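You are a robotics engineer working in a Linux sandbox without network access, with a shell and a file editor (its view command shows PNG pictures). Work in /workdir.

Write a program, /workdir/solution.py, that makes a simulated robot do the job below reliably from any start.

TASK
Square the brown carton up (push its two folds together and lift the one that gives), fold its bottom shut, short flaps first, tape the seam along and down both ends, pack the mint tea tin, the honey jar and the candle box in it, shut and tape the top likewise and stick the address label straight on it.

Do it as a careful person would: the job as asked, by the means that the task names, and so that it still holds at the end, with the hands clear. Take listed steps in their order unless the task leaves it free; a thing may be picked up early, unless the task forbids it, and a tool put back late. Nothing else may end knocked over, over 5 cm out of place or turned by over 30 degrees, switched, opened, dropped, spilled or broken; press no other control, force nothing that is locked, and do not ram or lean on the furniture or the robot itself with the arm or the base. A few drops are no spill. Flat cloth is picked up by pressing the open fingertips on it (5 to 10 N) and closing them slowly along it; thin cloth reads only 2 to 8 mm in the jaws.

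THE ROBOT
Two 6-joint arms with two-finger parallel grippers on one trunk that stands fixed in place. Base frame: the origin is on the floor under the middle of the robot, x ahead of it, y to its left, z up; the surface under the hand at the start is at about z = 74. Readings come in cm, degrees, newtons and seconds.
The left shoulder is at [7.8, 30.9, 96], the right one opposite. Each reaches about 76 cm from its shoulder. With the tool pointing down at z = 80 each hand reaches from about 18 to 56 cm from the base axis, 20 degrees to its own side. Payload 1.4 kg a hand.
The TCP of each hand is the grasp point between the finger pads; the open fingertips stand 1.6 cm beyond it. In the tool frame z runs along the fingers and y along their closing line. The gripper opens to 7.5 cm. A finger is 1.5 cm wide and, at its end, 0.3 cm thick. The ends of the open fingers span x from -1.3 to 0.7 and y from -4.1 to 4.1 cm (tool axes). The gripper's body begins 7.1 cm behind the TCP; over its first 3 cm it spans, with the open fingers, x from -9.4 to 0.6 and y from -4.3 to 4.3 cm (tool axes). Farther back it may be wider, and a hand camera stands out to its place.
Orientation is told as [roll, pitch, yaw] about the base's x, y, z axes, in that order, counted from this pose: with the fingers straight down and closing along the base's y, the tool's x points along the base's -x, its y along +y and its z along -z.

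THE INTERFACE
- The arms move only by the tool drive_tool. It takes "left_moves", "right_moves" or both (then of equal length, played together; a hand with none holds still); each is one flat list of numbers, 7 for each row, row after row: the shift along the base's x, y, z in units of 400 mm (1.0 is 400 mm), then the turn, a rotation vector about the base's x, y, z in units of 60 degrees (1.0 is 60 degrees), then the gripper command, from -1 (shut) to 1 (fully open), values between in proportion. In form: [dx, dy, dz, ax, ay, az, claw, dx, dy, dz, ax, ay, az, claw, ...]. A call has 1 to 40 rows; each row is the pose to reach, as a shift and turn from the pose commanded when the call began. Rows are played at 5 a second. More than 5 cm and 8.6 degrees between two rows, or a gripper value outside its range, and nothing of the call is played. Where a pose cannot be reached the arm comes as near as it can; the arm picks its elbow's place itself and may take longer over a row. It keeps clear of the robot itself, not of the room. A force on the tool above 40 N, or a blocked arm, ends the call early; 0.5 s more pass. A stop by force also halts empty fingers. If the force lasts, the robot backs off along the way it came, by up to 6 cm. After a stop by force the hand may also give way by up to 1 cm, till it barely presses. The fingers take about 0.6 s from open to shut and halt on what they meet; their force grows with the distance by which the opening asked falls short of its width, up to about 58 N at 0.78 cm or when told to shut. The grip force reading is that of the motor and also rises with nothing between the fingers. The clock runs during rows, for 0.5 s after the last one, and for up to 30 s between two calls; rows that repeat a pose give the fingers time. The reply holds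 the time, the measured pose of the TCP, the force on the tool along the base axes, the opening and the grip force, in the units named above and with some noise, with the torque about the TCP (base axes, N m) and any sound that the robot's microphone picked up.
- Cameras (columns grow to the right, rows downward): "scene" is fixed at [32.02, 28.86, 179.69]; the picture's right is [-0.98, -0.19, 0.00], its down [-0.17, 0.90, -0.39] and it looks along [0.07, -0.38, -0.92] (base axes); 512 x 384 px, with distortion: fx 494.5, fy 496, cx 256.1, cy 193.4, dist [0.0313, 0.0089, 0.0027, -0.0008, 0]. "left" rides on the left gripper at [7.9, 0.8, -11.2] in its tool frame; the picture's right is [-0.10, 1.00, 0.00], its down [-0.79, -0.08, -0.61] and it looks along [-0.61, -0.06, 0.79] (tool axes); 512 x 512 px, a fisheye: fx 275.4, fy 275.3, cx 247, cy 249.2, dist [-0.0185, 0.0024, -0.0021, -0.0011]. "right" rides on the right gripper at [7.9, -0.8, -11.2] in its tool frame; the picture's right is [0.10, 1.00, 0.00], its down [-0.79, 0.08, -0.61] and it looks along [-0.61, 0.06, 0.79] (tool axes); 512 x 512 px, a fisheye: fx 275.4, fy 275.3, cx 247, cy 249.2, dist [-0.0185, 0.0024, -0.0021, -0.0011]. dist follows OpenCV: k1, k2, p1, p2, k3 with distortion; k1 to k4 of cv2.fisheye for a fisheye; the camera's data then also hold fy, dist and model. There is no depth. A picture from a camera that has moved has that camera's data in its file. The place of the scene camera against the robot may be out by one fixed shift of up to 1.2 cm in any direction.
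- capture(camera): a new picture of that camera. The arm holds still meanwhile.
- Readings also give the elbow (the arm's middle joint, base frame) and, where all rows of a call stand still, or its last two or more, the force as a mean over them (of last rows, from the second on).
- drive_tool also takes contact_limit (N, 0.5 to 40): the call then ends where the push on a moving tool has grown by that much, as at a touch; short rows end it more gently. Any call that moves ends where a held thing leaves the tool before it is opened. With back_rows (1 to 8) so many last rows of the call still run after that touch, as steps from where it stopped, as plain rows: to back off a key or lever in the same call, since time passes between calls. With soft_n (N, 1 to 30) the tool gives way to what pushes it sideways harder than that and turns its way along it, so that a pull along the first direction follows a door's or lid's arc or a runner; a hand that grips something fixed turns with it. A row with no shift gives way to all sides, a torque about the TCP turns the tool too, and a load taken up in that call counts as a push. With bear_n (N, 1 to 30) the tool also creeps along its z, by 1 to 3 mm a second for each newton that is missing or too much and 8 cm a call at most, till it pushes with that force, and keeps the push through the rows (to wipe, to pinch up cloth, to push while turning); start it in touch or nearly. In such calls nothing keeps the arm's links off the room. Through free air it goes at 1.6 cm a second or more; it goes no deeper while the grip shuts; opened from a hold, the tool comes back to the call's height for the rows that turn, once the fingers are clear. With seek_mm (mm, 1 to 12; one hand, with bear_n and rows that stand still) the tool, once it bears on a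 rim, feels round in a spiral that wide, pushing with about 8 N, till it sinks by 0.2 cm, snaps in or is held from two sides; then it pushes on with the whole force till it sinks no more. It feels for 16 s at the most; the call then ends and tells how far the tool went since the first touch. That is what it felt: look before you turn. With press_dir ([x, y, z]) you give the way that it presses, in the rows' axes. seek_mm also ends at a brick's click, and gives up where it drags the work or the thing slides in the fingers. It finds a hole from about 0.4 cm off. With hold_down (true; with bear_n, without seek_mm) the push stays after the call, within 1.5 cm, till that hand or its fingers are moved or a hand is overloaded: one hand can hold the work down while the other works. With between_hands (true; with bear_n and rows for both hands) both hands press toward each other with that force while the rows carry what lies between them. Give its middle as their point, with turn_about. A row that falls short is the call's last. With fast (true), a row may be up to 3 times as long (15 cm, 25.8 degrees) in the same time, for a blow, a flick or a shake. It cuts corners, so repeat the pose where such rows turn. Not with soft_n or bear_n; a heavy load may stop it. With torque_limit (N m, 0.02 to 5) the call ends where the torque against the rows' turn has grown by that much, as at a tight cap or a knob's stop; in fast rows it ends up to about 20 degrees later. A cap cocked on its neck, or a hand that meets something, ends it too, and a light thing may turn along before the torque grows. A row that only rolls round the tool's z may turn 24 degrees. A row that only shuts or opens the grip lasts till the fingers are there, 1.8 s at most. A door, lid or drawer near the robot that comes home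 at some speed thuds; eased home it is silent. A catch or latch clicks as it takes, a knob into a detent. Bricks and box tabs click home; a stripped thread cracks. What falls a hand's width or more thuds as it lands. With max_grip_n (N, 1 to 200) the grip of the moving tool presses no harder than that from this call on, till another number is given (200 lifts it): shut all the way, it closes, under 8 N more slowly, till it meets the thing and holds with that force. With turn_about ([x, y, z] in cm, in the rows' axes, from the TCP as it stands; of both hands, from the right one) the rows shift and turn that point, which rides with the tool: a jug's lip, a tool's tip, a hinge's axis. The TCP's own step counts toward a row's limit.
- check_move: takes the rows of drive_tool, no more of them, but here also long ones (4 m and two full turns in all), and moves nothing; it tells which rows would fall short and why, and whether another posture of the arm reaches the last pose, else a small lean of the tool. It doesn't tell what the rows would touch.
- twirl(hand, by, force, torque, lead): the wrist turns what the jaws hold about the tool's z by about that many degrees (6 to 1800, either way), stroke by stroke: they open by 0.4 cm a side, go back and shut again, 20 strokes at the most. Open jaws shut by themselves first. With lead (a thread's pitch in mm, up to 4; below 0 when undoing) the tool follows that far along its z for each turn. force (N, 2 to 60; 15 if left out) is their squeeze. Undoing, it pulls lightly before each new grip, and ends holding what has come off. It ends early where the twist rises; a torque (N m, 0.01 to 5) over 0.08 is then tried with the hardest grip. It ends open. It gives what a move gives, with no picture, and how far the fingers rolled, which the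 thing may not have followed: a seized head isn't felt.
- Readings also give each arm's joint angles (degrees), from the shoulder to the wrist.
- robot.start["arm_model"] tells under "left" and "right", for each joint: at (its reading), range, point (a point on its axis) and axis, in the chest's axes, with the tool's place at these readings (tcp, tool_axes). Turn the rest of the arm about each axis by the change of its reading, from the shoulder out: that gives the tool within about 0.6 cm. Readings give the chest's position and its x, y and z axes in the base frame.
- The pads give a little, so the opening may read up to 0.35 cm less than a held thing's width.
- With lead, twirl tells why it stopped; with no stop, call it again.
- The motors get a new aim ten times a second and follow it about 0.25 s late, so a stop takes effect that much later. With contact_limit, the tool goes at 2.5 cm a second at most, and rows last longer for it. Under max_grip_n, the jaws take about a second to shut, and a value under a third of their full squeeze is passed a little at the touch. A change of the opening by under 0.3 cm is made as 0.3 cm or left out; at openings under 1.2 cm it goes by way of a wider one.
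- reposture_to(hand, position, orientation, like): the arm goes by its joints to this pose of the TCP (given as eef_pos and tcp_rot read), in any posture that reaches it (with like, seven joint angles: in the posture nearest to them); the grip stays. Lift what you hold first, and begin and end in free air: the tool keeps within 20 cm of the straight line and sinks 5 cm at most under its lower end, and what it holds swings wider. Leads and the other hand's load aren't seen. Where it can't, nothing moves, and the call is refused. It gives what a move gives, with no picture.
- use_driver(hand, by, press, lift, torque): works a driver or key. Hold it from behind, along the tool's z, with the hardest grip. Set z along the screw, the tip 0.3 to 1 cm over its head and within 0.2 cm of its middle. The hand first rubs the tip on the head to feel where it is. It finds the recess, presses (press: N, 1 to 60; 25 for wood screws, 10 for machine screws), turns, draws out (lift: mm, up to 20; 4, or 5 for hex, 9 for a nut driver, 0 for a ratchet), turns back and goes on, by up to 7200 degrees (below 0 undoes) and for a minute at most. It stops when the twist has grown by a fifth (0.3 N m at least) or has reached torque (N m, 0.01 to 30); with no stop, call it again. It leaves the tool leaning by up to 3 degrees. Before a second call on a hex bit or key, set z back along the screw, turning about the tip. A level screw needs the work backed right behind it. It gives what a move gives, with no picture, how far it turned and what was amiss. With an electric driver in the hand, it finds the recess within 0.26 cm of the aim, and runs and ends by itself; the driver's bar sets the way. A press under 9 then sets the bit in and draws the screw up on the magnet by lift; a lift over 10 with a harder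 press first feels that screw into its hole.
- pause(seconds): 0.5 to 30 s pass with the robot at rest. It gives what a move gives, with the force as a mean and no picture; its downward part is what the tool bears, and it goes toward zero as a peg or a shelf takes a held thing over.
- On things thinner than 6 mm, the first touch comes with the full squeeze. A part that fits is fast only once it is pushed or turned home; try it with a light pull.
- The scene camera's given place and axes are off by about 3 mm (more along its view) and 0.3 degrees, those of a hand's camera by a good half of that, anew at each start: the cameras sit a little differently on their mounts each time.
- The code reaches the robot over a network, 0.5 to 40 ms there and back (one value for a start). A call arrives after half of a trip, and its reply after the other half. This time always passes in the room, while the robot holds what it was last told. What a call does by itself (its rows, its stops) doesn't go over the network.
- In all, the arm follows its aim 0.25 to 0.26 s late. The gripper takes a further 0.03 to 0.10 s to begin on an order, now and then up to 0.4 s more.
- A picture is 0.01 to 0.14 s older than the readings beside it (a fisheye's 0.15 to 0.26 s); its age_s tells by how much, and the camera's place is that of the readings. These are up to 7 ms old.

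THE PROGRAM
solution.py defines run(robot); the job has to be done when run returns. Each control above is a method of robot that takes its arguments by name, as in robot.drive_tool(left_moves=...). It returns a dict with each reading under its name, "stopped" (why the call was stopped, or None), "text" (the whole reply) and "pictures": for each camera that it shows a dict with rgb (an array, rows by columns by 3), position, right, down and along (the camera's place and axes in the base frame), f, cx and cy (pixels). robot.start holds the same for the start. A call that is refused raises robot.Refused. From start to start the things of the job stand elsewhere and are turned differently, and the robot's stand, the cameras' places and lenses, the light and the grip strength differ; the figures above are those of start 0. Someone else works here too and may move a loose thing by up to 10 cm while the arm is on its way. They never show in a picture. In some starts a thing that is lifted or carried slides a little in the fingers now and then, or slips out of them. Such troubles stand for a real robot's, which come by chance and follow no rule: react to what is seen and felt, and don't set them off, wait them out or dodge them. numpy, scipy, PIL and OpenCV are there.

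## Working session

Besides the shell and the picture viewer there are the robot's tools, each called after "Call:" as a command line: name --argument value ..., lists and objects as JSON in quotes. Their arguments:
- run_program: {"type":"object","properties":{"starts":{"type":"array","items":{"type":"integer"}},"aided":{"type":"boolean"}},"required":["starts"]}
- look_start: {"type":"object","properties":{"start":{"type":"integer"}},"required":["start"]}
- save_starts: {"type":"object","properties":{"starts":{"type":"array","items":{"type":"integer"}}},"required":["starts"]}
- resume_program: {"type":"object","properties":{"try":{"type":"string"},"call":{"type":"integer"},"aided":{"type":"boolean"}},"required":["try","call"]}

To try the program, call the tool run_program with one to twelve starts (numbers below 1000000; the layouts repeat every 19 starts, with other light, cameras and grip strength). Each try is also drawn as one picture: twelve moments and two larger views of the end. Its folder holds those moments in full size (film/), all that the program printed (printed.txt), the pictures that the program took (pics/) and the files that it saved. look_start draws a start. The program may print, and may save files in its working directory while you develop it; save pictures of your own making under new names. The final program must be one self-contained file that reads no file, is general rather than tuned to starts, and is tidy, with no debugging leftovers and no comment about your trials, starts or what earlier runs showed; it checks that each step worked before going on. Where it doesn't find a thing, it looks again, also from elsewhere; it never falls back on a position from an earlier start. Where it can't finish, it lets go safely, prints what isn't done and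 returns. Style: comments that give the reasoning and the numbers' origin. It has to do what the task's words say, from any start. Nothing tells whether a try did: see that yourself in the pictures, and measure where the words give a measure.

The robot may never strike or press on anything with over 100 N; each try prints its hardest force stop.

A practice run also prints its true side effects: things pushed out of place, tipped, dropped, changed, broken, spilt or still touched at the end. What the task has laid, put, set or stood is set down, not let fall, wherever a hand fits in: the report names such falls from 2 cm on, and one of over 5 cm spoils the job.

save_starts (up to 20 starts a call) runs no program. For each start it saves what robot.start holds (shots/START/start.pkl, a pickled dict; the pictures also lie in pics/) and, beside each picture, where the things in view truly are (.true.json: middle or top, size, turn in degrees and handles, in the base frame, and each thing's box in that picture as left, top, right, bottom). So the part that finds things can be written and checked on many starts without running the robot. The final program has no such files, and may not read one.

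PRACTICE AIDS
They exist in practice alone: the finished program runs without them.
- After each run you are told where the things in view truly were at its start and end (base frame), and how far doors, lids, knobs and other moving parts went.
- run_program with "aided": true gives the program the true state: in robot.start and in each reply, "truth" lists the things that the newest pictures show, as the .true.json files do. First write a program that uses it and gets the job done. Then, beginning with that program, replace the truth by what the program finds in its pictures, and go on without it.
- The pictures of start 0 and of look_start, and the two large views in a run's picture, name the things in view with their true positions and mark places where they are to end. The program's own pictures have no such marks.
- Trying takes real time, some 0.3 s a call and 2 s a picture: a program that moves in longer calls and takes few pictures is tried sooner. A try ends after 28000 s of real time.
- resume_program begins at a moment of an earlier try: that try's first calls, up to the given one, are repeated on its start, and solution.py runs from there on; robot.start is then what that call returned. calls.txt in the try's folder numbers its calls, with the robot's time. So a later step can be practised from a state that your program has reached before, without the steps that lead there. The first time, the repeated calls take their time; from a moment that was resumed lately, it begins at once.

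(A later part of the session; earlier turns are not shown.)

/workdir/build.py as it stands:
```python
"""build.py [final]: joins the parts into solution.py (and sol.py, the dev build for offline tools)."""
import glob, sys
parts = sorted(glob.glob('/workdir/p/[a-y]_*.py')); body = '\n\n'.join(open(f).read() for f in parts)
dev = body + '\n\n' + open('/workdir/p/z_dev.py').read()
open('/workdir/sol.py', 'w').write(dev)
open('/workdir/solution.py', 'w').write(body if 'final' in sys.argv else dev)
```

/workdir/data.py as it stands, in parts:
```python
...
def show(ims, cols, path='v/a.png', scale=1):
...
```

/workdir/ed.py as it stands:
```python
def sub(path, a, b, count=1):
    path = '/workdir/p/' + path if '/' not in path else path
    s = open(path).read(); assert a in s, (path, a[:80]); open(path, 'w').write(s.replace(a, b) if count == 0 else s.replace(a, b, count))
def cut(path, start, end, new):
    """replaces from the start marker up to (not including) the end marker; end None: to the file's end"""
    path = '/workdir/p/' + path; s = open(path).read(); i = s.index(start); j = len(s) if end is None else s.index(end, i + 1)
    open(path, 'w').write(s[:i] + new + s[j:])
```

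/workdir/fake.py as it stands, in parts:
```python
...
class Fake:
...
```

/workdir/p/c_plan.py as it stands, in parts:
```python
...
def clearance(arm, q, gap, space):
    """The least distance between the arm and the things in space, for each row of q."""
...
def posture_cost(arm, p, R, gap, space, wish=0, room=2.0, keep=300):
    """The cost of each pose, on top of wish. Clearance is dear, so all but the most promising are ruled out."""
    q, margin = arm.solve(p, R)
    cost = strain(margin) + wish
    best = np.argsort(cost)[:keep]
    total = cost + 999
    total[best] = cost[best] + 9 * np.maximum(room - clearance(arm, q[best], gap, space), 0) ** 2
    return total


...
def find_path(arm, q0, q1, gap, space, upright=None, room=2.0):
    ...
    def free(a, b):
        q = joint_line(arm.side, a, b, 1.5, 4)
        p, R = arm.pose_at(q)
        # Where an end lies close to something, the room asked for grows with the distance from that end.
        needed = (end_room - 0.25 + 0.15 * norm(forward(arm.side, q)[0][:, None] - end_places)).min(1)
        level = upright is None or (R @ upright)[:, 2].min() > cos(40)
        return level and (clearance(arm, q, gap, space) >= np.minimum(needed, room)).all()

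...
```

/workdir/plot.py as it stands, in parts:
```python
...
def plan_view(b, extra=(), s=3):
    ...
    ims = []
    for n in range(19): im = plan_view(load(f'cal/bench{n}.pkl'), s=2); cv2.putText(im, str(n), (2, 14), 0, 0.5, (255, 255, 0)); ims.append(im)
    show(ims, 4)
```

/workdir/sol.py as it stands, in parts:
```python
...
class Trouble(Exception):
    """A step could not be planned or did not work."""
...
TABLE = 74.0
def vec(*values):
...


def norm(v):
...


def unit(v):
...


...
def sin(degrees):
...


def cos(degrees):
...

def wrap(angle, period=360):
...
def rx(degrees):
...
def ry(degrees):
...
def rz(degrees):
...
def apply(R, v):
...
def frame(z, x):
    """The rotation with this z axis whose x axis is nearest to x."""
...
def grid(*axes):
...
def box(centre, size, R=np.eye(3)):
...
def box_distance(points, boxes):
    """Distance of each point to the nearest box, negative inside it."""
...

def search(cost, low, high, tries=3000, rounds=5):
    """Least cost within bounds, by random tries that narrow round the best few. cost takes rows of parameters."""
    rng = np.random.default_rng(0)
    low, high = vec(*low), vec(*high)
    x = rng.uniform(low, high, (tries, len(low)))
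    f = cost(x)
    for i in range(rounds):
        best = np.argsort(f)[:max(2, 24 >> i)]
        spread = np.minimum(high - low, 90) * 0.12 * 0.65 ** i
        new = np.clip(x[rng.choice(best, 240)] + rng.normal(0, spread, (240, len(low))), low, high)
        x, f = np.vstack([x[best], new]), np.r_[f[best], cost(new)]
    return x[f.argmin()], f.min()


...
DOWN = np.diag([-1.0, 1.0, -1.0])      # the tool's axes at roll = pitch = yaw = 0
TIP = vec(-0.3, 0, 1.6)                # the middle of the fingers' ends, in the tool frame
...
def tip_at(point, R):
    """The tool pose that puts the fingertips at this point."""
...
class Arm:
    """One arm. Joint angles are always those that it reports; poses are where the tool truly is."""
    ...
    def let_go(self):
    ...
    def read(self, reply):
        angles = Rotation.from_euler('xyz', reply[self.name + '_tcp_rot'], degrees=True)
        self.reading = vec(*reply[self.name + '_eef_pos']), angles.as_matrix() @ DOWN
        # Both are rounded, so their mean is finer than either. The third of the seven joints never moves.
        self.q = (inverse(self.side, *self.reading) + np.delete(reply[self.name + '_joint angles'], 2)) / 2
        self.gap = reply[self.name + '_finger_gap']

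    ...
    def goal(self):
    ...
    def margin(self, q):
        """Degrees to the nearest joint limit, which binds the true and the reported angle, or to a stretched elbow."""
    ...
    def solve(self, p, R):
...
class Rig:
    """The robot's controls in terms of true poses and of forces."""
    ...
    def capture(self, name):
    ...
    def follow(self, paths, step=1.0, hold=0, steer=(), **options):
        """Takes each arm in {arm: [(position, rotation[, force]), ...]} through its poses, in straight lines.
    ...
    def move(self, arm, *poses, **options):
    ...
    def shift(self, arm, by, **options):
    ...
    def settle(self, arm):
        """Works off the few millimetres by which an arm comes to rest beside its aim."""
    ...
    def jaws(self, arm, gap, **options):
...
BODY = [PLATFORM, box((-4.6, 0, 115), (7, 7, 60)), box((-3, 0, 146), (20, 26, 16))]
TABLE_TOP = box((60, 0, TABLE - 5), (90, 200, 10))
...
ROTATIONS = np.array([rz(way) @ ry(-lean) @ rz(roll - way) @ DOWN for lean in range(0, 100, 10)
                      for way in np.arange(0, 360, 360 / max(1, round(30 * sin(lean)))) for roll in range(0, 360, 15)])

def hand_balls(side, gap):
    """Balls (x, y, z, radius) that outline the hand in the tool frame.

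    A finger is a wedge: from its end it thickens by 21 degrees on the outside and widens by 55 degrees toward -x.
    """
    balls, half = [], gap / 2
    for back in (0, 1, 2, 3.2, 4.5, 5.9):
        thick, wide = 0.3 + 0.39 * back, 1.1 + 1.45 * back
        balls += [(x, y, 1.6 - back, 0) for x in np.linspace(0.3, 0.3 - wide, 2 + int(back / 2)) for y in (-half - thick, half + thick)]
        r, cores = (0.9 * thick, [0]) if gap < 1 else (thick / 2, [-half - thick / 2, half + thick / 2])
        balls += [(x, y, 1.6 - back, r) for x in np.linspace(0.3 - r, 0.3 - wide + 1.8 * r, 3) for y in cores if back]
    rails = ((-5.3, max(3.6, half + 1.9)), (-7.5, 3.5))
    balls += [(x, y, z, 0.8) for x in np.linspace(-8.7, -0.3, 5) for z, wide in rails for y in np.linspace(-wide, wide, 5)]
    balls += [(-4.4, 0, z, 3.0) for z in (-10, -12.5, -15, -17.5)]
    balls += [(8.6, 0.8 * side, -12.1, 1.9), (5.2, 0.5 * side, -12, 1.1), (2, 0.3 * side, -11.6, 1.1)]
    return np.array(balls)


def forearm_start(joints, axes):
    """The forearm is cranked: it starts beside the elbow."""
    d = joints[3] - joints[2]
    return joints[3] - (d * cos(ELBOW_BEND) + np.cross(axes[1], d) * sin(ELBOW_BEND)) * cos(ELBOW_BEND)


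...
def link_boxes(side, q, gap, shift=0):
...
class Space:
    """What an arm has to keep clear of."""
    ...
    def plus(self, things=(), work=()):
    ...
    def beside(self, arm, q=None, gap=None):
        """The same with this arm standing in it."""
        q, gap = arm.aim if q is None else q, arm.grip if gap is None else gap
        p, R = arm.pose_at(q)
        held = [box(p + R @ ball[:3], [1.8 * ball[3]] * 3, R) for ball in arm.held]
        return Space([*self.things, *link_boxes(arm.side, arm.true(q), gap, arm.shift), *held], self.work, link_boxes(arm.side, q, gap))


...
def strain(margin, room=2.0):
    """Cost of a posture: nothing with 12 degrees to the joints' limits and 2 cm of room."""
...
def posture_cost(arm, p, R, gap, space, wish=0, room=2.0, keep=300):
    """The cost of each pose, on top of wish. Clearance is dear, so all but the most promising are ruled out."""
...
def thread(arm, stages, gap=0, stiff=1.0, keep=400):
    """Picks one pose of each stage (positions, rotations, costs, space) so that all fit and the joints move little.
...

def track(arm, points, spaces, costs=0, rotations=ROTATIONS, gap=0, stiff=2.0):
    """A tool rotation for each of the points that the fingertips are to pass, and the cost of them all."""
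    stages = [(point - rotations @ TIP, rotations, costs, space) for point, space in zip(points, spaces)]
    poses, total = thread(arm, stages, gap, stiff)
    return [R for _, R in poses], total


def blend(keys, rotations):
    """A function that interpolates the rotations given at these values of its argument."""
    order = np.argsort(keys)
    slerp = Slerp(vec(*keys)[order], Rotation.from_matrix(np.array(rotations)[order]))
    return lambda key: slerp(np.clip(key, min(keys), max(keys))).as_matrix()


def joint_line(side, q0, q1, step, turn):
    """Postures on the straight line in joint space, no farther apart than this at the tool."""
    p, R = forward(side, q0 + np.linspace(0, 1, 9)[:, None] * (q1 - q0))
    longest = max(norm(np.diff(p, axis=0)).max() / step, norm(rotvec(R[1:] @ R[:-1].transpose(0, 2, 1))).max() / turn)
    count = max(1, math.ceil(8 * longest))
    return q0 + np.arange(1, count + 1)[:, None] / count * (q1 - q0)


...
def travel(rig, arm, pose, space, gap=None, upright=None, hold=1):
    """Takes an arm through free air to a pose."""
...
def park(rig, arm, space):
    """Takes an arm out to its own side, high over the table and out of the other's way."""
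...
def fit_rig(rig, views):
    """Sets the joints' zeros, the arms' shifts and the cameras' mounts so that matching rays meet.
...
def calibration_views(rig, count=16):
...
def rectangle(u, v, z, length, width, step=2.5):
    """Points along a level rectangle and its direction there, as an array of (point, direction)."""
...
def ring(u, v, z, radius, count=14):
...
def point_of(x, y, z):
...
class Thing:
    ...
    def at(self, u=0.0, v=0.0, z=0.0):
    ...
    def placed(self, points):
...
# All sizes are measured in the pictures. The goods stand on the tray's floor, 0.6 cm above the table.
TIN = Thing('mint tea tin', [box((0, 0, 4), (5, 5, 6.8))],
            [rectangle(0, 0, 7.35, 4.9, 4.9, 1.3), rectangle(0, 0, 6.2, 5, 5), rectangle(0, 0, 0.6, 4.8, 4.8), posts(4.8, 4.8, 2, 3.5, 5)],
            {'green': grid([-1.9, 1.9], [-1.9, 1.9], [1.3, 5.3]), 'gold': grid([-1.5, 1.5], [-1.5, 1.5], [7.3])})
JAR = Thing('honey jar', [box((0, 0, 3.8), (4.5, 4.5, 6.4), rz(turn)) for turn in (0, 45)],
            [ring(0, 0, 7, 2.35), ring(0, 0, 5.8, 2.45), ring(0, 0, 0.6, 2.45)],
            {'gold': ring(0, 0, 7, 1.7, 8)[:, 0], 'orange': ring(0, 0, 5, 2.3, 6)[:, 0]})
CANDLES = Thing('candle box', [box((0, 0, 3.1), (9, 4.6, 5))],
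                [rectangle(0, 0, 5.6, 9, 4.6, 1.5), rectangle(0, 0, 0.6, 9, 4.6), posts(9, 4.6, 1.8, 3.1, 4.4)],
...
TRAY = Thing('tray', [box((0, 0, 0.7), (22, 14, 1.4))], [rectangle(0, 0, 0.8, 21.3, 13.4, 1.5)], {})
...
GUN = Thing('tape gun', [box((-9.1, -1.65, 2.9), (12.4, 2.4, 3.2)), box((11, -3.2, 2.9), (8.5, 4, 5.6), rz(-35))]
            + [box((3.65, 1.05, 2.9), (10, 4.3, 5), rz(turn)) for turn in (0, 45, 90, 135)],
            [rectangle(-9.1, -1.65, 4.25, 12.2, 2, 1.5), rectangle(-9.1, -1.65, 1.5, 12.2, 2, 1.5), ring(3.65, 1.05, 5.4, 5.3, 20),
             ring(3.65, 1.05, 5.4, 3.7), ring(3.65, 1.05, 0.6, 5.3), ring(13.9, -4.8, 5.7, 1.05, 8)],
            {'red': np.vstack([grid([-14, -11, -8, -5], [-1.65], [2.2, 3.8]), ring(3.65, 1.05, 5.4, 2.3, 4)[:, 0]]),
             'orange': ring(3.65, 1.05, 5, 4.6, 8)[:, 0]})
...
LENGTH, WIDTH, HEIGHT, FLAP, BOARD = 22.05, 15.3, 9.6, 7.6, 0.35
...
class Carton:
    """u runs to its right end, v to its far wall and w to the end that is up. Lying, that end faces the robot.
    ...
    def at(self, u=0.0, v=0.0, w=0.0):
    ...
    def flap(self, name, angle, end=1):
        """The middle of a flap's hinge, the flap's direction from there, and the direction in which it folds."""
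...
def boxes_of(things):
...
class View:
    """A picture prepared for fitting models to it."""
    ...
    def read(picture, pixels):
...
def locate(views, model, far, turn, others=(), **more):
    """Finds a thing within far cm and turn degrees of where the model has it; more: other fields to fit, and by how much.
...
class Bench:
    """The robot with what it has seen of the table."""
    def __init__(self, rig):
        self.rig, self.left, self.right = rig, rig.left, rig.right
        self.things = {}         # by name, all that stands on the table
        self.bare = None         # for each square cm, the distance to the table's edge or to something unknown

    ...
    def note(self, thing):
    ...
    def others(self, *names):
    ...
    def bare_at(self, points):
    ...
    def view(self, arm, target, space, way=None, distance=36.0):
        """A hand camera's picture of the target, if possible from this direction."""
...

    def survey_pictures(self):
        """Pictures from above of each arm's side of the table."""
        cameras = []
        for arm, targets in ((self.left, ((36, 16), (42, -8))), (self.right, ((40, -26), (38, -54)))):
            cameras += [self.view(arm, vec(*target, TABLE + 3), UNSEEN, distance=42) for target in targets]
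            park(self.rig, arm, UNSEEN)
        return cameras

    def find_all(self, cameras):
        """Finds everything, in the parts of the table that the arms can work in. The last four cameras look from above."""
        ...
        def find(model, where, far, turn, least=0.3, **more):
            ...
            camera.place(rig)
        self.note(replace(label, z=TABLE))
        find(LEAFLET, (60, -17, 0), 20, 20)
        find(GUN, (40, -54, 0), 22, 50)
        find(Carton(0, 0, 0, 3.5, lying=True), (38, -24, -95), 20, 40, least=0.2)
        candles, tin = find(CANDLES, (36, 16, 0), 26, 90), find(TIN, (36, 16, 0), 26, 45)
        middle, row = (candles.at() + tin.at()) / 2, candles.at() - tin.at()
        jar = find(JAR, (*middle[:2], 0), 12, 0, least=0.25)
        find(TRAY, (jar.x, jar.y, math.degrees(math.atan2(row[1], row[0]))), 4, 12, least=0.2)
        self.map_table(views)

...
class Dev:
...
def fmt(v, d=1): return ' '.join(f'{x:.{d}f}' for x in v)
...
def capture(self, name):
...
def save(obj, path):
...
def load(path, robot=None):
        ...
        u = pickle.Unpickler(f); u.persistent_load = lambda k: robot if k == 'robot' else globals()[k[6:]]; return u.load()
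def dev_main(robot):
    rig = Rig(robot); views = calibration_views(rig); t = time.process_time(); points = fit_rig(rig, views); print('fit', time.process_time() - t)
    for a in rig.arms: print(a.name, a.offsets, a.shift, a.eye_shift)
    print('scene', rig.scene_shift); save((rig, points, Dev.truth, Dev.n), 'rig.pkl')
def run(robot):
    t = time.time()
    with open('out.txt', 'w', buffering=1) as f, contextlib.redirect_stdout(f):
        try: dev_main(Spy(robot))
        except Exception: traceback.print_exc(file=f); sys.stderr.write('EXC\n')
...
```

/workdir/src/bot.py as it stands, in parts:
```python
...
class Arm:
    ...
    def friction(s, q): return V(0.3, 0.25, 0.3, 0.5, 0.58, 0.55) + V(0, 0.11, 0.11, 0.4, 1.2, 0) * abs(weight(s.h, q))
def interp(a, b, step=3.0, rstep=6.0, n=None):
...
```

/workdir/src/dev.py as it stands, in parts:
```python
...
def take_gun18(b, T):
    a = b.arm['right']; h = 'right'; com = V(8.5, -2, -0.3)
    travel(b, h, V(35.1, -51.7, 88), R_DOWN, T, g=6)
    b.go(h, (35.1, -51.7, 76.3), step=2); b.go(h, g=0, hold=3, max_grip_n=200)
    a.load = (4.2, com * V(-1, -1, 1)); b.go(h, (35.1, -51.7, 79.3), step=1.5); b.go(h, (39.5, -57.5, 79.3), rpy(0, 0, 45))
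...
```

```bash
cd /workdir && cat > t1.py <<'EOF'
from statics import *
b = load('cal/bench3.pkl')
sp = Space(BODY + [TABLE_TOP])
def pinch(c, x):
    u, gam, e, flip = x.T
    hinge, out, fold = c.flap('far', -e)
    R = np.stack([np.broadcast_to(c.R[:, 0], out.shape), fold, -out], -1)
    R = np.stack([np.cross(fold, -out), fold, -out], -1) @ ry(gam) @ rz(180 * (flip > 0))
    return hinge + out * 4.1 + c.R[:, 0] * u[:, None], R
for arm in b.rig.arms[::-1]:
  for E in (20, 35):
    print(arm.name, 'e', E)
    for yaw in (-110, -90, -70, -45):
        rows = []
        for y in (-10, -18, -26):
            row = ''
            for x in range(30, 54, 3):
                c = Carton(x, y, yaw, lying=True)
                def cost(X_):
                    p, R = pinch(c, X_); return np.maximum(posture_cost(arm, p, R, 4.5, sp, keep=60), posture_cost(arm, p - R[:, :, 2] * 5.5, R, 4.5, sp, keep=1000 if len(X_) < 300 else 100))
                G = grid([-5, 0, 5], [-30, -15, 0, 15, 30], [E - 15, E], [-1, 1]); f = cost(G); k = f.argmin()
                row += '   . ' if f[k] > 99 else '%4.0f%s' % (f[k], '+-'[int(G[k, 3] < 0)])
            rows.append(row)
        print('%5d' % yaw, ' |'.join(rows))
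EOF
python3 t1.py
```

```text
right e 20
 -110   32-  15-   0-   0-   0-   0-   0-   0- |  21-  11-   0-   0-   0-   0-   0-   0- |  24-   8-   0-   0-   0-   0-   0-   0-
  -90   86-  25-  10-   0-   0-   0-   0-   0- |  92-  26-  10-   0-   0-   0-   0-   0- |  98-  29-  10-   0-   0-   0-   0-   0-
  -70   64-  54-  10-   0-   0-   0-   0-   0+ |  32+   0+   0+   0+   0-   0-   0+   0+ |  28+   2+   0+   0+   0+   0+   0+   0+
  -45    0+   0+   0+   0+   0+   0+   0+   0+ |   0+   0+   0+   0+   0+   0+   0+   0+ |   0+   0+   0+   0+   0+   0+   0+   0+
right e 35
 -110    0-   0-   0-   0-   0-   0-   0-   0- |   0-   0-   0-   0-   0-   0-   0-   0- |   0-   0-   0-   0-   0-   0-   0-   0-
  -90    5-   0-   0-   0-   0-   0-   0-   0- |   5-   0-   0-   0-   0-   0-   0-   0- |   6-   0-   0-   0-   0-   0+   0+   0-
  -70    3-   0-   0-   0-   0+   0-   0-   0+ |   0+   0+   0-   0-   0+   0-   0+   0+ |   0+   0+   0+   0+   0+   0+   0+   0+
  -45    0+   0+   0+   0+   0+   0+   0+   0+ |   0+   0+   0+   0+   0+   0+   0+   0+ |   0+   0+   0+   0+   0+   0+   0+   0+
left e 20
 -110   26+   4-   0+   0+   0+   0+   0+   0+ |   7-   0-   0+   0+   0+   0+   0+   0+ |   8-   0-   0+   0+   0+   0+   0+   0+
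  -90   80+  22+   3+   0+   0+   0+   0+   0+ |  52+  19+   2+   0+   0+   0+   0+   0+ |  53+  19+   2+   0+   0+   0+   0+   0+
  -70   51+   9+   1+   0+   0+   0+   0+   0+ |   .   10+   0+   0+   0+   0+   0+   0+ |   .   69+  13+   1+   0+   0+   0+   0+
  -45    .    .    .    .    .    .    .    .  |   .    .    .    .    .    .    .    .  |   .    .    .    .    .    .    .    . 
left e 35
 -110    0+   0+   0+   0+   0+   0+   0+   0+ |   0+   0+   0+   0+   0+   0+   0+   0+ |   0+   0+   0+   0+   0+   0+   0+   0+
  -90    2+   0+   0+   0+   0+   0+   0+   0+ |   1+   0+   0+   0+   0+   0+   0+   0+ |   1+   0+   0+   0+   0+   0+   0+   0+
  -70    0+   0+   0+   0+   0+   0+   0+   0+ |  19+   0+   0+   0+   0+   0+   0+   0+ |   .   14+   0+   0+   0+   0+   0+   0+
  -45    .    .    .    .    1+   0+   0+   1+ |   .    .    .    .    .    .    .    .  |   .    .    .    .    .    .    .    . 
```

```bash
cd /workdir && cat > e1.py <<'EOF'
from ed import *
sub('c_plan.py', "*held], self.work, link_boxes(arm.side, q, gap))", "*held], self.work,\n                     [*self.guarded, *link_boxes(arm.side, q, gap)])")
cut('c_plan.py', "def track(", "def blend(", "")
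sub('c_plan.py', "def joint_line(", '''def plan_tips(rig, paths, keys, space_at, choices=None, gap=0, stiff=3.0):
    """Chooses how the hands stand while their fingertips follow {arm: function of a key}.

    choices: {arm: function of a key that gives the rotations to choose from}. Returns {arm: function from a key to a pose}.
    """
    chosen = {}
    for arm in list(paths) * len(paths):      # two hands take turns, each making way for the other
        other, stages = rig.other(arm), []
        for i, key in enumerate(keys):
            point, space = paths[arm](key), space_at(key)
            if other in chosen:
                space = space.beside(other, other.solve(*chosen[other][i])[0], gap)
            elif other in paths:
                way = unit(unit((paths[other](key) - point) * (1, 1, 0)) + 0.7 * other.side * Y)
                space = space.plus([box((paths[other](key) + point) / 2 + 19 * way, (40, 60, 60), frame(Z, way))])
            else:
                space = space.beside(other)
            rotations = choices[arm](key) if choices else ROTATIONS
            stages.append((point - rotations @ TIP, rotations, 0, space))
        chosen[arm], cost = thread(arm, stages, gap, stiff)
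        print('  tips', arm.name, 'cost %.0f' % cost, [np.round(R[:, 2], 2).tolist() for _, R in (chosen[arm][0], chosen[arm][-1])])  # DEV

    def poses(arm):
        rotation = blend(keys, [R for _, R in chosen[arm]])
        return lambda key: tip_at(paths[arm](key), rotation(key))

    return {arm: poses(arm) for arm in paths}


def joint_line(''')
sub('c_plan.py', "def blend(keys, rotations):\n", "def blend(keys, rotations):\n")
sub('c_plan.py', "    order = np.argsort(keys)\n", "    if len(keys) == 1:\n        return lambda key: rotations[0]\n    order = np.argsort(keys)\n")
sub('g_bench.py', "        find(TRAY, (jar.x, jar.y, math.degrees(math.atan2(row[1], row[0]))), 4, 12, least=0.2)\n",
 "        # The tray's rim hardly shows against the table, but the goods stand in a row along its middle.\n        find(TRAY, (jar.x, jar.y, math.degrees(math.atan2(row[1], row[0]))), 0, 5, least=0)\n")
sub('g_bench.py', "    def survey_pictures(self):", '''    def look(self, model, *arms, aim=False, least=0.35, **more):
        """Finds a thing that should be where the model has it, but may have been moved by a hand's breadth.

        The first pictures are taken from where the arms stand, unless aim is set. more: other fields to fit.
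        """
        for way in (Z + 0.5 * Y, Z - 0.5 * X, Z + 0.5 * X):
            space = self.space(model.name).plus(model.boxes())
            cameras = [self.view(arm, model.at(), space, way * (1, arm.side, 1)) if aim else self.rig.capture(arm.name) for arm in arms]
            self.views = [View(camera, self.rig) for camera in cameras + [self.rig.capture('scene')]]
            (found, score), (moved, better) = [locate(self.views, model, far, turn, self.others(model.name), **more)
                                               for far, turn in ((0, 8), (12, 30))]
            if better > score + 0.05:
                found, score = moved, better
            report(self, model, found, score)  # DEV
            if score > least:
                return self.note(found)
            aim = True
        raise Trouble(f'the {model.name} is not to be seen')

    def approach(self, name, poses, gap, **more):
        """Brings the hands to poses(thing), {arm: pose}, and sees from there where the thing is now."""
        for _ in range(4):
            thing = self.things[name]
            planned = poses(thing)
            for arm, pose in planned.items():
                travel(self.rig, arm, pose, self.space(), gap, hold=3)
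            seen = self.look(thing, *planned, **more)
            there = all(norm(arm.goal[0] - pose[0]) < 0.1 for arm, pose in planned.items())
            if there and norm(seen.at() - thing.at()) < 1.5 and abs(seen.yaw - thing.yaw) < 9:
                return seen
        raise Trouble(f'the {name} does not stay where it is')

    def best_place(self, thing, wish, give, room, extra=lambda places: 0):
        """The thing at the place (x, y, yaw) that comes nearest to the wish and leaves it room.

        give: by how much each may miss the wish at a cost of 1. room: balls, in the thing's frame and with their height
        above the table, that have to be free; those on the table also have to lie on its bare top.
        """
        boxes = BODY + boxes_of(self.others(thing.name))

        def cost(places):
            points = point_of(*places.T[:2], TABLE)[:, None] + room[:, :3] @ rz(-places[:, 2])
            lack = np.maximum(room[:, 3] - box_distance(points, boxes), 0).max(1)
            off = np.maximum(1 - self.bare_at(points[:, room[:, 2] == 0]) / 2, 0).mean(1)
            return norm((places - wish) / give) ** 2 + 9 * lack ** 2 + 40 * off + extra(places)

        (x, y, yaw), least = search(cost, vec(*wish) - 4 * vec(*give), vec(*wish) + 4 * vec(*give), 1500, 4)
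        print('  place', thing.name, fmt((x, y, yaw)), 'cost %.1f' % least)  # DEV
        return replace(thing, x=x, y=y, yaw=yaw)

    def survey_pictures(self):''')
sub('g_bench.py', "        self.bare = None ", "        self.views = []          # the latest look\n        self.bare = None ")
sub('a_base.py', "def search(", '''def balls(points, radius):
    return np.c_[points, np.full(len(points), float(radius))]


def search(''')
sub('c_plan.py', '''    balls, half = [], gap / 2''', '''    rows, half = [], gap / 2''')
s = open('/workdir/p/c_plan.py').read(); i, j = s.index('def hand_balls'), s.index('def forearm_start')
s = s[:i] + s[i:j].replace('balls +=', 'rows +=').replace('np.array(balls)', 'np.array(rows)') + s[j:]; open('/workdir/p/c_plan.py', 'w').write(s)
EOF
python3 e1.py
cat > p/h_gun.py <<'EOF'
# ---------------------------------------------------------------- handling the tape gun

# In the gun's frame: where its handle is gripped, its roller, and its centre of mass (from the torque that it causes).
HANDLE, ROLLER, GUN_MASS, GUN_WEIGHT = vec(-5.5, -1.7, 2.5), vec(14, -4.9, 2.9), vec(3, 0.3, 2.6), 4.2
HANDLE_WIDTH = 2.17
GUN_BALLS = np.vstack([balls(ring(3.65, 1.05, 2.9, 2.8, 8)[:, 0], 2.7), balls(grid([-14, -11, -8], [-1.65], [2.9]), 1.6),
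                       balls(grid([10], [-2], [1.6, 4.2]), 1.5), balls(grid([14], [-4.9], [1.4, 4.4]), 1.2)])
# Only with the hand's camera toward the roller does the wrist have the range for a whole seam. As the gun lies at first,
# the wrist cannot turn that far, so it is first laid aside at another angle with the plain grip.
PLAIN_GRIP, WORK_GRIP = ry(-18) @ DOWN, ry(-18) @ rz(180) @ DOWN


def gun_in_hand(grip):
    return np.c_[(GUN_BALLS[:, :3] - HANDLE) @ grip, GUN_BALLS[:, 3]]


def take_gun(bench, grip):
    rig, arm = bench.rig, bench.right
    for _ in range(3):
        gun = bench.approach(GUN.name, lambda gun: {arm: (gun.at(*HANDLE) + 8 * Z, gun.R @ grip)}, gap=6)
        rig.move(arm, (gun.at(*HANDLE) + 3 * Z, gun.R @ grip), step=2)
        rig.settle(arm)
        rig.shift(arm, -3 * Z, hold=1)
        rig.jaws(arm, 0, max_grip_n=200)
        if abs(arm.gap - HANDLE_WIDTH) < 0.3:
            arm.held, arm.load = gun_in_hand(grip), (GUN_WEIGHT, (GUN_MASS - HANDLE) @ grip)
            rig.shift(arm, 5 * Z, step=1.5)
            return bench.things.pop(GUN.name)
        rig.jaws(arm, 6)
        rig.shift(arm, 8 * Z, step=2)
    raise Trouble('the tape gun cannot be gripped')


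def put_gun(bench, place, grip):
    rig, arm = bench.rig, bench.right
    travel(rig, arm, (place.at(*HANDLE) + 4 * Z, place.R @ grip), bench.space())
    rig.settle(arm)
    rig.shift(arm, -4 * Z, step=0.8, hold=1)
    arm.let_go()
    rig.jaws(arm, 6)
    rig.shift(arm, 8 * Z, step=2, hold=2)
    return bench.look(place, arm)


def lay_gun_aside(bench, flat):
    """Lays the gun out of the way of the flat carton's next place, and so that it can be taken up for work."""
    arm, gun = bench.right, bench.things[GUN.name]
    room = np.vstack([GUN_BALLS + (0, 0, 0, 2), GUN_BALLS * (1, 1, 0, 0)])

    def awkward(places):
        guns = replace(gun, x=places[:, 0], y=places[:, 1], yaw=places[:, 2])
        margins = [arm.solve(guns.at(*HANDLE) + up * Z, guns.R @ grip)[1] for grip in (PLAIN_GRIP, WORK_GRIP) for up in (0, 8)]
        near = box_distance(guns.placed(GUN_BALLS[:, :3]), flat.boxes()[:4]) - GUN_BALLS[:, 3]
        return 3 * strain(np.min(margins, 0)) + 2 * np.maximum(8 - near.min(1), 0) ** 2

    place = bench.best_place(gun, (gun.x, min(gun.y, -58), gun.yaw + 15), (5, 5, 20), room, awkward)
    take_gun(bench, PLAIN_GRIP)
    put_gun(bench, place, PLAIN_GRIP)
EOF
cat > p/i_square.py <<'EOF'
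# ---------------------------------------------------------------- squaring the carton up

def flat_place(bench):
    """Where the flat carton leaves room for a leaning hand at each fold, and far enough out to be taken by a flap."""
    flat = bench.carton
    outline = rectangle(0, 0, 0, LENGTH + WIDTH, HEIGHT + 2 * FLAP, 4)[:, 0]
    hands = grid([-26.5, -23, 21], [-6, -2, 2, 6], [5])
    wish = (np.clip(flat.x, 39, 43), np.clip(flat.y, -26, -20), np.clip(flat.yaw, -90, -78))
    gun = bench.things.pop(GUN.name)
    place = bench.best_place(flat, wish, (2, 4, 6), np.vstack([balls(outline, 1.5), balls(hands, 3.5)]))
    bench.note(gun)
    return place


def fold_points(carton, skew, roll):
    """Fingertip points: under the lower left crease, and beside the upper right one.

    skew is the right wall's angle to the table, and roll that of the lower wall, which turns about the crease between them.
    """
    R = rz(carton.yaw)
    crease = vec(carton.x, carton.y, TABLE) + R @ X * (LENGTH - WIDTH * cos(carton.skew)) / 2
    return (crease + R @ ry(roll) @ vec(-LENGTH - 0.25, 0, 0.1),
            crease + R @ vec(0.45 + WIDTH * cos(skew), 0, max(0.25, WIDTH * sin(skew) - 1.7)))


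def square_up(bench, place, roll):
    """Slides the carton to this place between the fingers, pushes it open and bends its creases on by roll degrees.

    Card springs back by a third, so the creases have to be held at about 140 degrees to stay square. Pushing the upper
    wall that far would tip the carton over; instead the right wall is held and the left end lifted over toward it.
    """
    rig, left, right = bench.rig, bench.left, bench.right
    carton = bench.carton
    held = max(72, carton.skew)
    # The stages, at keys 0 to 5: as it lies, at its new place, open, half rolled over, rolled over, back on the table.
    skews, rolls = (carton.skew, carton.skew, held, held, held, 92), (0, 0, 0, roll / 2, roll, 0)

    def state(key):
        share, now = min(key, 1), bench.carton
        moved = replace(now, **{name: getattr(now, name) * (1 - share) + getattr(place, name) * share for name in ('x', 'y', 'yaw')})
        return moved, np.interp(key, range(6), skews), np.interp(key, range(6), rolls)

    def rotations(across):
        """The fingers' flat side toward the fold, with a lean from across(key)."""
        def choose(key):
            along, out, flip = grid(range(-45, 46, 5), across(key), (0, 180)).T
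            return rz(state(key)[0].yaw) @ rx(along) @ ry(out) @ rz(90 + flip) @ DOWN
        return choose

    # The left finger has to lean out by more than its own wedge, or it pins the fold to the table.
    choices = {left: rotations(lambda key: -vec(*{0: (4, 10, 16, 22, 28), 3: (28, 35, 42), 4: (28, 35, 42, 49), 5: (41,)}.get(key, (28,)))),
               right: rotations(lambda key: (12,) if key else (4, 12))}
    paths = {right: lambda key: fold_points(*state(key))[1], left: lambda key: fold_points(*state(key))[0]}
    things = Space(BODY + boxes_of(bench.others('carton')), [TABLE_TOP])
    poses = {}

    def pose(arm, key, out=0.0, up=0.0, squeeze=0.0):
        p, R = poses[arm](key)
        inward = rz(state(key)[0].yaw) @ X * arm.side
        return p - inward * out + Z * up, R, inward * squeeze - Z * (arm is left and state(key)[2] == 0) * squeeze / 8

    def hover(_):
        poses.update(plan_tips(rig, paths, range(6), lambda key: things, choices, stiff=6))
        return {arm: pose(arm, 0, out=1, up=6)[:2] for arm in paths}

    def go(keys, squeezes=0, **options):
        rig.follow({arm: [pose(arm, key, squeeze=push) for key, push in np.broadcast(keys, squeezes)] for arm in paths}, **options)

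    def key_of(skew):
        return np.interp(skew, skews[1:3], (1, 2))

    bench.approach('carton', hover, gap=0, least=0.25)
    rig.follow({arm: [pose(arm, 0, out=1, up=1.5), pose(arm, 0, out=1, up=0.3), pose(arm, 0, up=0.1)] for arm in paths})
    if carton.skew < 15:
        go(0, (2, 4, 6))
        go(np.linspace(0, 1, 9), 6, step=0.7)
        # The folds give at about 25 N. The right finger then takes its fold up with it by friction.
        go(1, (8, 11, 14, 17))
        for up, push in zip(np.linspace(0.3, 1.8, 6), (20, 23, 26, 28, 29, 29)):
            rig.follow({left: [pose(left, 1, squeeze=push)], right: [pose(right, 1, up=up, squeeze=push)]})
    else:
        go(np.linspace(0, 1, 5), 2)
    for angles in np.array_split(np.linspace(max(16, carton.skew), held, 16), 4):
        go(key_of(angles), np.interp(angles, (16, 22, 30, 45, 60, 72), (25, 17, 11, 6, 3.5, 2)))
    go(np.linspace(2, 4, 25), 1.5, step=1.5, hold=50)
    go(np.linspace(4, 5, 25), 0.5, step=1.5, hold=2)
    rig.move(right, pose(right, 5, out=4, up=1))
    rig.move(left, pose(left, 5, out=1.5, up=0.5), pose(left, 5, out=1.5, up=9), step=1.5)
    middle = fold_points(*state(5))[0] + rz(place.yaw) @ X * (LENGTH / 2 + 0.25)
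    return bench.look(replace(place, x=middle[0], y=middle[1], skew=90), left, right, aim=True, skew=25)


# ---------------------------------------------------------------- turning it over

def stand_up(bench, place):
    """Takes the lying carton by its upper long flap and stands it at this place with that end up."""
    rig, plans = bench.rig, {}
    shares = np.linspace(0, 1, 4)

    def pinch(lying, x, share):
        """x: the offset along the flap, the hand's turn in the flap's plane, how far the flap bends up at first, and a half turn."""
        turn = 90 * share
        centre = lying.at() * (1 - share) + place.at() * share
        centre[2] = TABLE + (lying.at()[2] - TABLE) * cos(turn) + (place.at()[2] - TABLE) * sin(turn)
        R = rz(lying.yaw * (1 - share) + place.yaw * share) @ rx(90 - turn)
        flap = R @ rx(-x[..., 2] * (1 - share))
        return (centre + R @ vec(0, WIDTH / 2, HEIGHT / 2) + apply(flap, point_of(x[..., 0], 0, FLAP - 3.5)),
                flap @ ry(x[..., 1]) @ rz(180 * (x[..., 3] > 0)) @ DOWN)

    def backed(pose, by):
        return pose[0] - pose[1][..., 2] * by, pose[1]

    def hover(lying):
        for arm in rig.arms:
            space = bench.space('carton').beside(rig.other(arm))

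            def cost(x):
                total = (x[:, 0] / 3) ** 2 + (x[:, 1] / 20) ** 2 + (x[:, 2] / 12) ** 2 + (arm is rig.left)
                for share, up, back, work in ((0, 0, 0, lying), (0, 0, 6.5, lying), (1 / 3, 4, 0, None), (2 / 3, 4, 0, None),
                                              (1, 4, 0, None), (1, 0, 0, place), (1, 0, 6.5, place)):
                    p, R = backed(pinch(lying, x, share), back)
                    total = posture_cost(arm, p + up * Z, R, 4, space.plus(work=work.boxes() if work else ()), total, 1.5, keep=100)
                return total

            plans[arm] = search(cost, (-5, -30, 8, -1), (5, 30, 35, 1), 300, 2)
            print('  pinch', arm.name, plans[arm])  # DEV
        arm = min(plans, key=lambda arm: plans[arm][1])
        if plans[arm][1] > 100:
            raise Trouble('the carton lies where no hand can take it')
        return {arm: backed(pinch(lying, plans[arm][0], 0), 6.5)}

    for arm in rig.arms:
        park(rig, arm, bench.space())
    lying = bench.approach('carton', hover, gap=4.5)
    arm = min(plans, key=lambda arm: plans[arm][1])
    x = plans[arm][0]
    rig.move(arm, backed(pinch(lying, x, 0), 6), pinch(lying, x, 0))
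    rig.jaws(arm, 0, max_grip_n=25)
    if arm.gap < 0.15:
        raise Trouble("the fingers missed the carton's flap")
    carry = [pinch(lying, x, share) for share in np.linspace(0, 1, 10)]
    rig.move(arm, *[(p + Z * min(4, 2 + i), R) for i, (p, R) in enumerate(carry)], step=1.5)
    rig.settle(arm)
    rig.move(arm, carry[-1], step=0.6, hold=2)
    rig.jaws(arm, 3)
    rig.move(arm, backed(carry[-1], 6.5), step=1.5)
    return bench.look(replace(place, skew=lying.skew), *rig.arms, aim=True, skew=6)
EOF
python3 - <<'EOF'
import sys; sys.path.insert(0, '/workdir')
from ed import *
cut('z_dev.py', "def dev_main(robot):", "def run(robot):", '''TRUE = {'mint tea tin': ('mint tea tin', 0, 90), 'honey jar': ('honey jar', 0, 1e-3), 'candle box': ('candle box', 0, 180), 'tray': ('gift tray', 0, 180), 'label': ('address label', 90, 360), 'tape gun': ('red tape gun', 0, 360)}
def true_carton(T):
    for a, b in (('left wall', 'right wall'), ('brown carton', 'back wall')):
        if a in T and b in T and 'brown carton' in T: return (vec(*T[a]['centre']) + T[b]['centre']) / 2, T['brown carton']['yaw']
def error_of(t, T):
    if t.name == 'carton':
        c = true_carton(T)
        if c: return vec(*(t.at() - c[0]), wrap(t.yaw - c[1], 180))
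    elif t.name in TRUE and TRUE[t.name][0] in T:
        k, dy, period = TRUE[t.name]; return vec(t.x - T[k]['centre'][0], t.y - T[k]['centre'][1], 0, wrap(t.yaw - T[k]['yaw'] - dy, period))
def report(bench, model, found, score):
    e = error_of(found, Dev.truth); g = getattr(bench, 'gauge', 0)
    print('  LOOK', found.name, fmt((found.x, found.y, found.yaw)), ('skew %.0f' % found.skew if found.name == 'carton' else ''), 'moved', fmt((found.x - model.x, found.y - model.y, found.yaw - model.yaw)), 'score %.2f' % score, 'err', '?' if e is None else fmt(e - g))
    for c in Dev.pics[-len(bench.views):]: c.found = found
def mark(bench, name):
    views, bench.views = bench.views, []; save((bench, Dev.n, Dev.truth), f'state_{name}.pkl'); bench.views = views
    print('MARK', name, 'call', Dev.n, 'cpu %.0f' % time.process_time(), 'clock', Dev.reply.get('clock') if isinstance(Dev.reply, dict) else '')
def dev_survey(robot):
    rig = Rig(robot); cameras = calibration_views(rig); fit_rig(rig, cameras); bench = Bench(rig)
    bench.find_all(cameras + bench.survey_pictures())
    E = {k: error_of(t, Dev.truth) for k, t in bench.things.items()}; E = {k: e for k, e in E.items() if e is not None}
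    bench.gauge = np.median(list(E.values()), 0) * (1, 1, 0, 0) if E else 0
    print('gauge', bench.gauge, *[f'| {k[:3]} {fmt(e - bench.gauge)}' for k, e in E.items()])
    return bench
def dev_main(robot):
    exec(DEV_SCRIPT, globals(), dict(robot=robot))
''')
open('/workdir/build.py', 'w').write('''"""build.py [final | script.py]: joins the parts into solution.py (and sol.py, the dev build for offline tools)."""
import glob, sys
parts = sorted(glob.glob('/workdir/p/[a-y]_*.py')); body = '\\n\\n'.join(open(f).read() for f in parts)
script = next((a for a in sys.argv[1:] if a.endswith('.py')), None)
dev = body + '\\n\\n' + open('/workdir/p/z_dev.py').read() + '\\n' + (open(script).read() if script else '')
open('/workdir/sol.py', 'w').write(dev)
open('/workdir/solution.py', 'w').write(''.join(l for l in body.splitlines(True) if '# DEV' not in l) if 'final' in sys.argv else dev)
''')
cut('z_dev.py', "def dev_main(robot):", "def run(robot):", "")
EOF
cat > s1.py <<'EOF'
def dev_main(robot):
    bench = dev_survey(robot); mark(bench, 'survey')
    place = flat_place(bench); lay_gun_aside(bench, place); mark(bench, 'aside')
    square_up(bench, place, 68); mark(bench, 'square')
    stand_up(bench, Carton(38, -17, -45)); mark(bench, 'up')
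EOF
python3 build.py s1.py
cat > dry.py <<'EOF'
"""dry runs: a robot that obeys and eyes that see what is expected"""
from plot import *
import sol, io, contextlib
from fake import Fake
class Obey(Fake):
    def __init__(s, rig):
        s.start = {}; s.rows = 0; s.cmd = {a.name: a.command for a in rig.arms}; s.last = {}; s.rig = rig
        for a in rig.arms:
            s.last.update({a.name + '_force': [0, 0, 0], a.name + '_finger_gap': a.gap})
    def drive_tool(s, **k):
        for a in s.rig.arms: k.setdefault(a.name + '_moves', [0] * 6 + [a.grip / 3.75 - 1])
        r = Fake.drive_tool(s, **k)
        for a in s.rig.arms:
            if a.grip == 0: r[a.name + '_finger_gap'] = s.width(a, k)
        return r
    def width(s, a, k):
        if 'max_grip_n' in k: s.__dict__[a.name] = {200: 2.17, 25: 0.3, 20: 4.8, 15: 0.05}[k['max_grip_n']]
        elif a.gap > 2.5 and not len(a.held): s.__dict__[a.name] = 0
        return s.__dict__.get(a.name, 0)
def look(self, model, *arms, aim=False, **k):
    if aim:
        for a in arms: self.view(a, model.at(), self.space(model.name).plus(model.boxes()), Z + 0.5 * Y * a.side)
    return self.note(model)
Bench.look = look; Rig.capture = lambda s, n: None; Rig.settle = lambda s, a: None; Rig.drive = sol._drive; Arm.lead = lambda s, q, h, p: 0 * q
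def bench_of(n):
    b = load(f'cal/bench{n}.pkl'); b.rig.robot = Obey(b.rig); b.views = []
    j, c, t = b.things['honey jar'], b.things['candle box'], b.things['mint tea tin']; b.note(replace(TRAY, x=j.x, y=j.y, yaw=math.degrees(math.atan2(c.y - t.y, c.x - t.x))))
    return b
EOF
cat > t2.py <<'EOF'
from dry import *
ims = []
for n in map(int, sys.argv[1:]):
    b = bench_of(n); t0 = time.process_time(); print('==', n, fmt((b.carton.x, b.carton.y, b.carton.yaw)))
    import copy; b0 = copy.copy(b); b0.things = dict(b.things)
    try:
        place = flat_place(b); lay_gun_aside(b, place); ims.append(plan_view(b0, [([place, b.things['tape gun']], (255, 0, 0))], 2))
        square_up(b, place, 68); stand_up(b, Carton(38, -17, -45))
    except Trouble as e: print('!!', e)
    print('cpu %.1f' % (time.process_time() - t0))
show(ims, 4)
EOF
python3 t2.py 0 9 17
```

```text
== 0 41.3 -25.3 -92.9
  place carton 40.9 -30.1 -89.6 cost 1.5
  place tape gun 42.7 -64.1 19.3 cost 2.1
  tips right cost 362 [[0.64, 0.18, -0.75], [0.69, 0.21, -0.69]]
  tips left cost 13 [[0.06, -0.38, -0.92], [0.0, -0.66, -0.75]]
  tips right cost 9 [[-0.07, 0.21, -0.97], [-0.09, 0.21, -0.97]]
  tips left cost 13 [[0.06, -0.38, -0.92], [0.0, -0.66, -0.75]]
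  pinch left (array([ -2.5, -30. ,  12.3,  -0.7]), np.float64(1028.9194586871859))
  pinch right (array([ -0.3, -18. ,  10.5,   0.9]), np.float64(97.31775680465348))Traceback (most recent call last):
  File "/workdir/t2.py", line 8, in <module>
    square_up(b, place, 68); stand_up(b, Carton(38, -17, -45))
                             ~~~~~~~~^^^^^^^^^^^^^^^^^^^^^^^^^
  File "/workdir/sol.py", line 1489, in stand_up
    lying = bench.approach('carton', hover, gap=4.5)
  File "/workdir/sol.py", line 1222, in approach
    travel(self.rig, arm, pose, self.space(), gap, hold=3)
    ~~~~~~^^^^^^^^^^^^^^^^^^^^^^^^^^^^^^^^^^^^^^^^^^^^^^^^
  File "/workdir/sol.py", line 712, in travel
    path = find_path(arm, arm.aim, q, max(gap, arm.gap), space.beside(rig.other(arm)), upright)
  File "/workdir/sol.py", line 701, in find_path
    from_start += [via] * first
                  ~~~~~~^~~~~~~
TypeError: can't multiply sequence by non-int of type 'numpy.bool'
```

```bash
cd /workdir && python3 - <<'EOF'
from ed import *
sub('c_plan.py', "        return level and (clearance(arm, q, gap, space) >= np.minimum(needed, room)).all()", "        return bool(level and (clearance(arm, q, gap, space) >= np.minimum(needed, room)).all())")
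sub('c_plan.py', "    total[best] = cost[best] + 9 * np.maximum(room - clearance(arm, q[best], gap, space), 0) ** 2\n", "    total[best] = cost[best] + 9 * np.maximum(room - clearance(arm, q[best], gap, space), 0) ** 2\n    if len(q) == 1: print('      m %.0f c %.1f' % (margin[0], clearance(arm, q, gap, space)[0]), end='')  # DEV\n")
sub('i_square.py', "            print('  pinch', arm.name, plans[arm])  # DEV", "            cost(plans[arm][0][None]); print('  pinch', arm.name, plans[arm][0], '%.0f' % plans[arm][1])  # DEV")
EOF
python3 build.py s1.py; python3 t2.py 0 9 17
```

```text
== 0 41.3 -25.3 -92.9
  place carton 40.9 -30.1 -89.6 cost 1.5
  place tape gun 42.7 -64.1 19.3 cost 2.1
  tips right cost 362 [[0.64, 0.18, -0.75], [0.69, 0.21, -0.69]]
  tips left cost 13 [[0.06, -0.38, -0.92], [0.0, -0.66, -0.75]]
  tips right cost 9 [[-0.07, 0.21, -0.97], [-0.09, 0.21, -0.97]]
  tips left cost 13 [[0.06, -0.38, -0.92], [0.0, -0.66, -0.75]]
      m 37 c 0.4      m 31 c 0.6      m 19 c 8.9      m -21 c 9.9      m 10 c 11.9      m 24 c 0.6      m 23 c 8.4  pinch left [ -2.5 -30.   12.3  -0.7] 1029
      m 6 c -0.4      m 6 c 1.2      m 37 c 13.9      m 31 c 11.6      m 7 c 11.6      m 16 c -1.0      m 1 c 4.1  pinch right [ -0.3 -18.   10.5   0.9] 97
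cpu 1.5
== 9 31.3 -31.3 -116.9
  place carton 37.9 -25.8 -92.2 cost 0.4
  place tape gun 34.2 -63.7 8.6 cost 0.1
  tips right cost 61 [[-0.2, 0.34, -0.92], [-0.24, 0.22, -0.94]]
  tips left cost 32 [[0.12, -0.59, -0.8], [-0.03, -0.66, -0.75]]
  tips right cost 13 [[-0.27, 0.22, -0.94], [0.01, 0.21, -0.98]]
  tips left cost 32 [[0.12, -0.59, -0.8], [-0.03, -0.66, -0.75]]
      m 34 c 0.3      m 31 c 0.3      m 38 c 8.2      m -21 c 10.2      m 12 c 12.0      m 25 c 0.6      m 24 c 8.4  pinch left [ -3.  -30.   13.1  -0.6] 1039
      m 13 c -0.7      m 15 c 1.3      m 45 c 13.6      m 28 c 12.4      m 7 c 13.1      m 14 c -1.0      m 1 c 4.9  pinch right [  1.1 -14.7  17.5   1. ] 107
!! the carton lies where no hand can take it
cpu 1.2
== 17 51.5 -24.5 -72.1
  place carton 44.5 -24.3 -80.7 cost 0.9
  place tape gun 48.8 -58.4 25.2 cost 0.3
  tips right cost 231 [[0.65, 0.28, -0.71], [0.65, 0.32, -0.69]]
  tips left cost 23 [[0.43, -0.35, -0.83], [0.24, -0.63, -0.74]]
  tips right cost 9 [[0.3, 0.17, -0.94], [-0.03, 0.21, -0.98]]
  tips left cost 23 [[0.43, -0.35, -0.83], [0.24, -0.63, -0.74]]
      m 29 c 0.7      m 22 c 1.2      m 24 c 10.2      m -21 c 10.4      m 5 c 12.0      m 20 c 0.8      m 17 c 8.9  pinch left [ -4.3 -26.8  11.4  -1. ] 1018
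      m 7 c -0.0      m 5 c 2.1      m 40 c 14.2      m 29 c 11.3      m 7 c 11.6      m 16 c -0.2      m 1 c 5.6  pinch right [-1.9 -9.8 13.1  0.7] 55
cpu 1.5
```

```bash
cd /workdir && cat > t3.py <<'EOF'
from dry import *
STROKE = vec((14, -2.5, 125), (12.4, 4.5, 120), (9.5, 6.3, 100), (2, 6.3, 100), (-9, 6.3, 62), (-14.5, 7, 38), (-12.4, -1.5, 38), (-12.4, -1.5, 56), (-16, 2, 50))
def gun_pose(c, u, w, lean):
    R = c.R @ ry(lean) @ rx(90)
    return c.at(u, 0, w) + R @ (HANDLE - ROLLER), R @ WORK_GRIP
b = bench_of(3); arm = b.right; arm.offsets *= 0; arm.held = gun_in_hand(WORK_GRIP); sp = Space(BODY + [TABLE_TOP])
for under in (0, 90):
    print('under', under)
    for yaw in (-90, -80, -70, -60, -50, -40, -30):
        rows = []
        for y in (-4, -10, -16, -22):
            xs = np.arange(32, 50, 3.); c = Carton(xs, y + 0 * xs, yaw + 0 * xs, under=under)
            S = [arm.solve(*gun_pose(c, *k)) for k in STROKE]; m = np.array([s[1] for s in S]); cl = np.min([clearance(arm, s[0], 2.2, sp) for s in S[4:]], 0)
            rows.append(''.join('%4.0f%s' % (a, ' abcdefghi'[k + 1] if c_ > 1.5 else '!') for a, k, c_ in zip(m.min(0), m.argmin(0), cl)))
        print('%4d' % yaw, ' |'.join(rows))
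EOF
python3 t3.py
```

```text
under 0
 -90  -28f -21h -21h -21h -21g -21g | -25f -21g -21g -21g -21g -21g | -21f -21f -21f -21f -21f -21f |   1f   8f  10f  12f  14f  16f
 -80  -21g -21g -21g -21g -21g -21g | -21f -21f -21f -21f -21f -21f |   7f   9f  11f  13f  16f  19f |   8f  10f  12f  15f  18f  21f
 -70  -21f -21f -21f -21f -21f -21f |   9f  11f  13f  16f  19f  22f |   9f  11f  14f  18f  21f  24f |   9f  12f  15f  19f  23a  25a
 -60   12!  14f  17f  20f  23f  26f |  11!  14f  18f  21f  24f  28f |  11!  14f  18f  22f  23a  25a |  10!  14f  16a  17a  19a  20a
 -50   16!  19!  22f  26f  29f  30a |  15!  18!  22f  23a  24a  25a |  13!  16!  17a  18a  19a  14a |  11!  12!  13a  14a   2a -21a
 -40   20!  23!  24!  24a  20b  -3b |  17!  17!  18!  19a  10a -21a |  12!  13!  14!   7a -21a -21a |  10!   2a -21a -21a -21a -21a
 -30   19!  19!  19!  -3! -21a -21a |  14!  14!   7! -21! -21a -21a |  11!  -6! -21a -21a -21a -21a | -23! -21a -21a -21a -21a -21a
under 90
 -90  -22! -21! -21! -21! -21! -21! | -21! -21i -21g -21g -21g -21g | -21! -18f   2f   6f   4f  -4f |   7!   8f  10f  12f  14f  16f
 -80  -21! -21! -21g -21g -21g -21g | -21!  -9!   4f   7f   6f   1f |   7!   9!  11f  13f  16f  19f |   8!  10!  12f  15f  18f  21f
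 -70  -21!  -0!   7!   9f   8f   4f |   9!  11!  13!  16f  19f  22f |   9!  11!  14!  18f  21f  24f |   9!  12!  15!  19f  23a  25a
 -60   12!  14!  17!  20!  23f  26f |  11!  14!  18!  21!  24f  28f |  11!  14!  18!  22!  23a  25a |  10!  14!  16!  17!  19a  20a
 -50   16!  19!  22!  26!  29!  30a |  15!  18!  22!  23!  24!  25a |  13!  16!  17!  18!  19!  20a |  11!  12!  13!  14!  15!  -6a
 -40   20!  23!  24!  24!  24!  12a |  17!  17!  18!  19!  19!  -4a |  12!  13!  14!  14!  -2! -21a |   7!   5!   2! -21! -21! -21a
 -30   19!  19!  19!  13! -21! -21a |  14!  14!  14!  -7! -21! -21a |   7!   5! -21! -21! -21! -21a | -21! -21! -21! -21! -21! -21a
```

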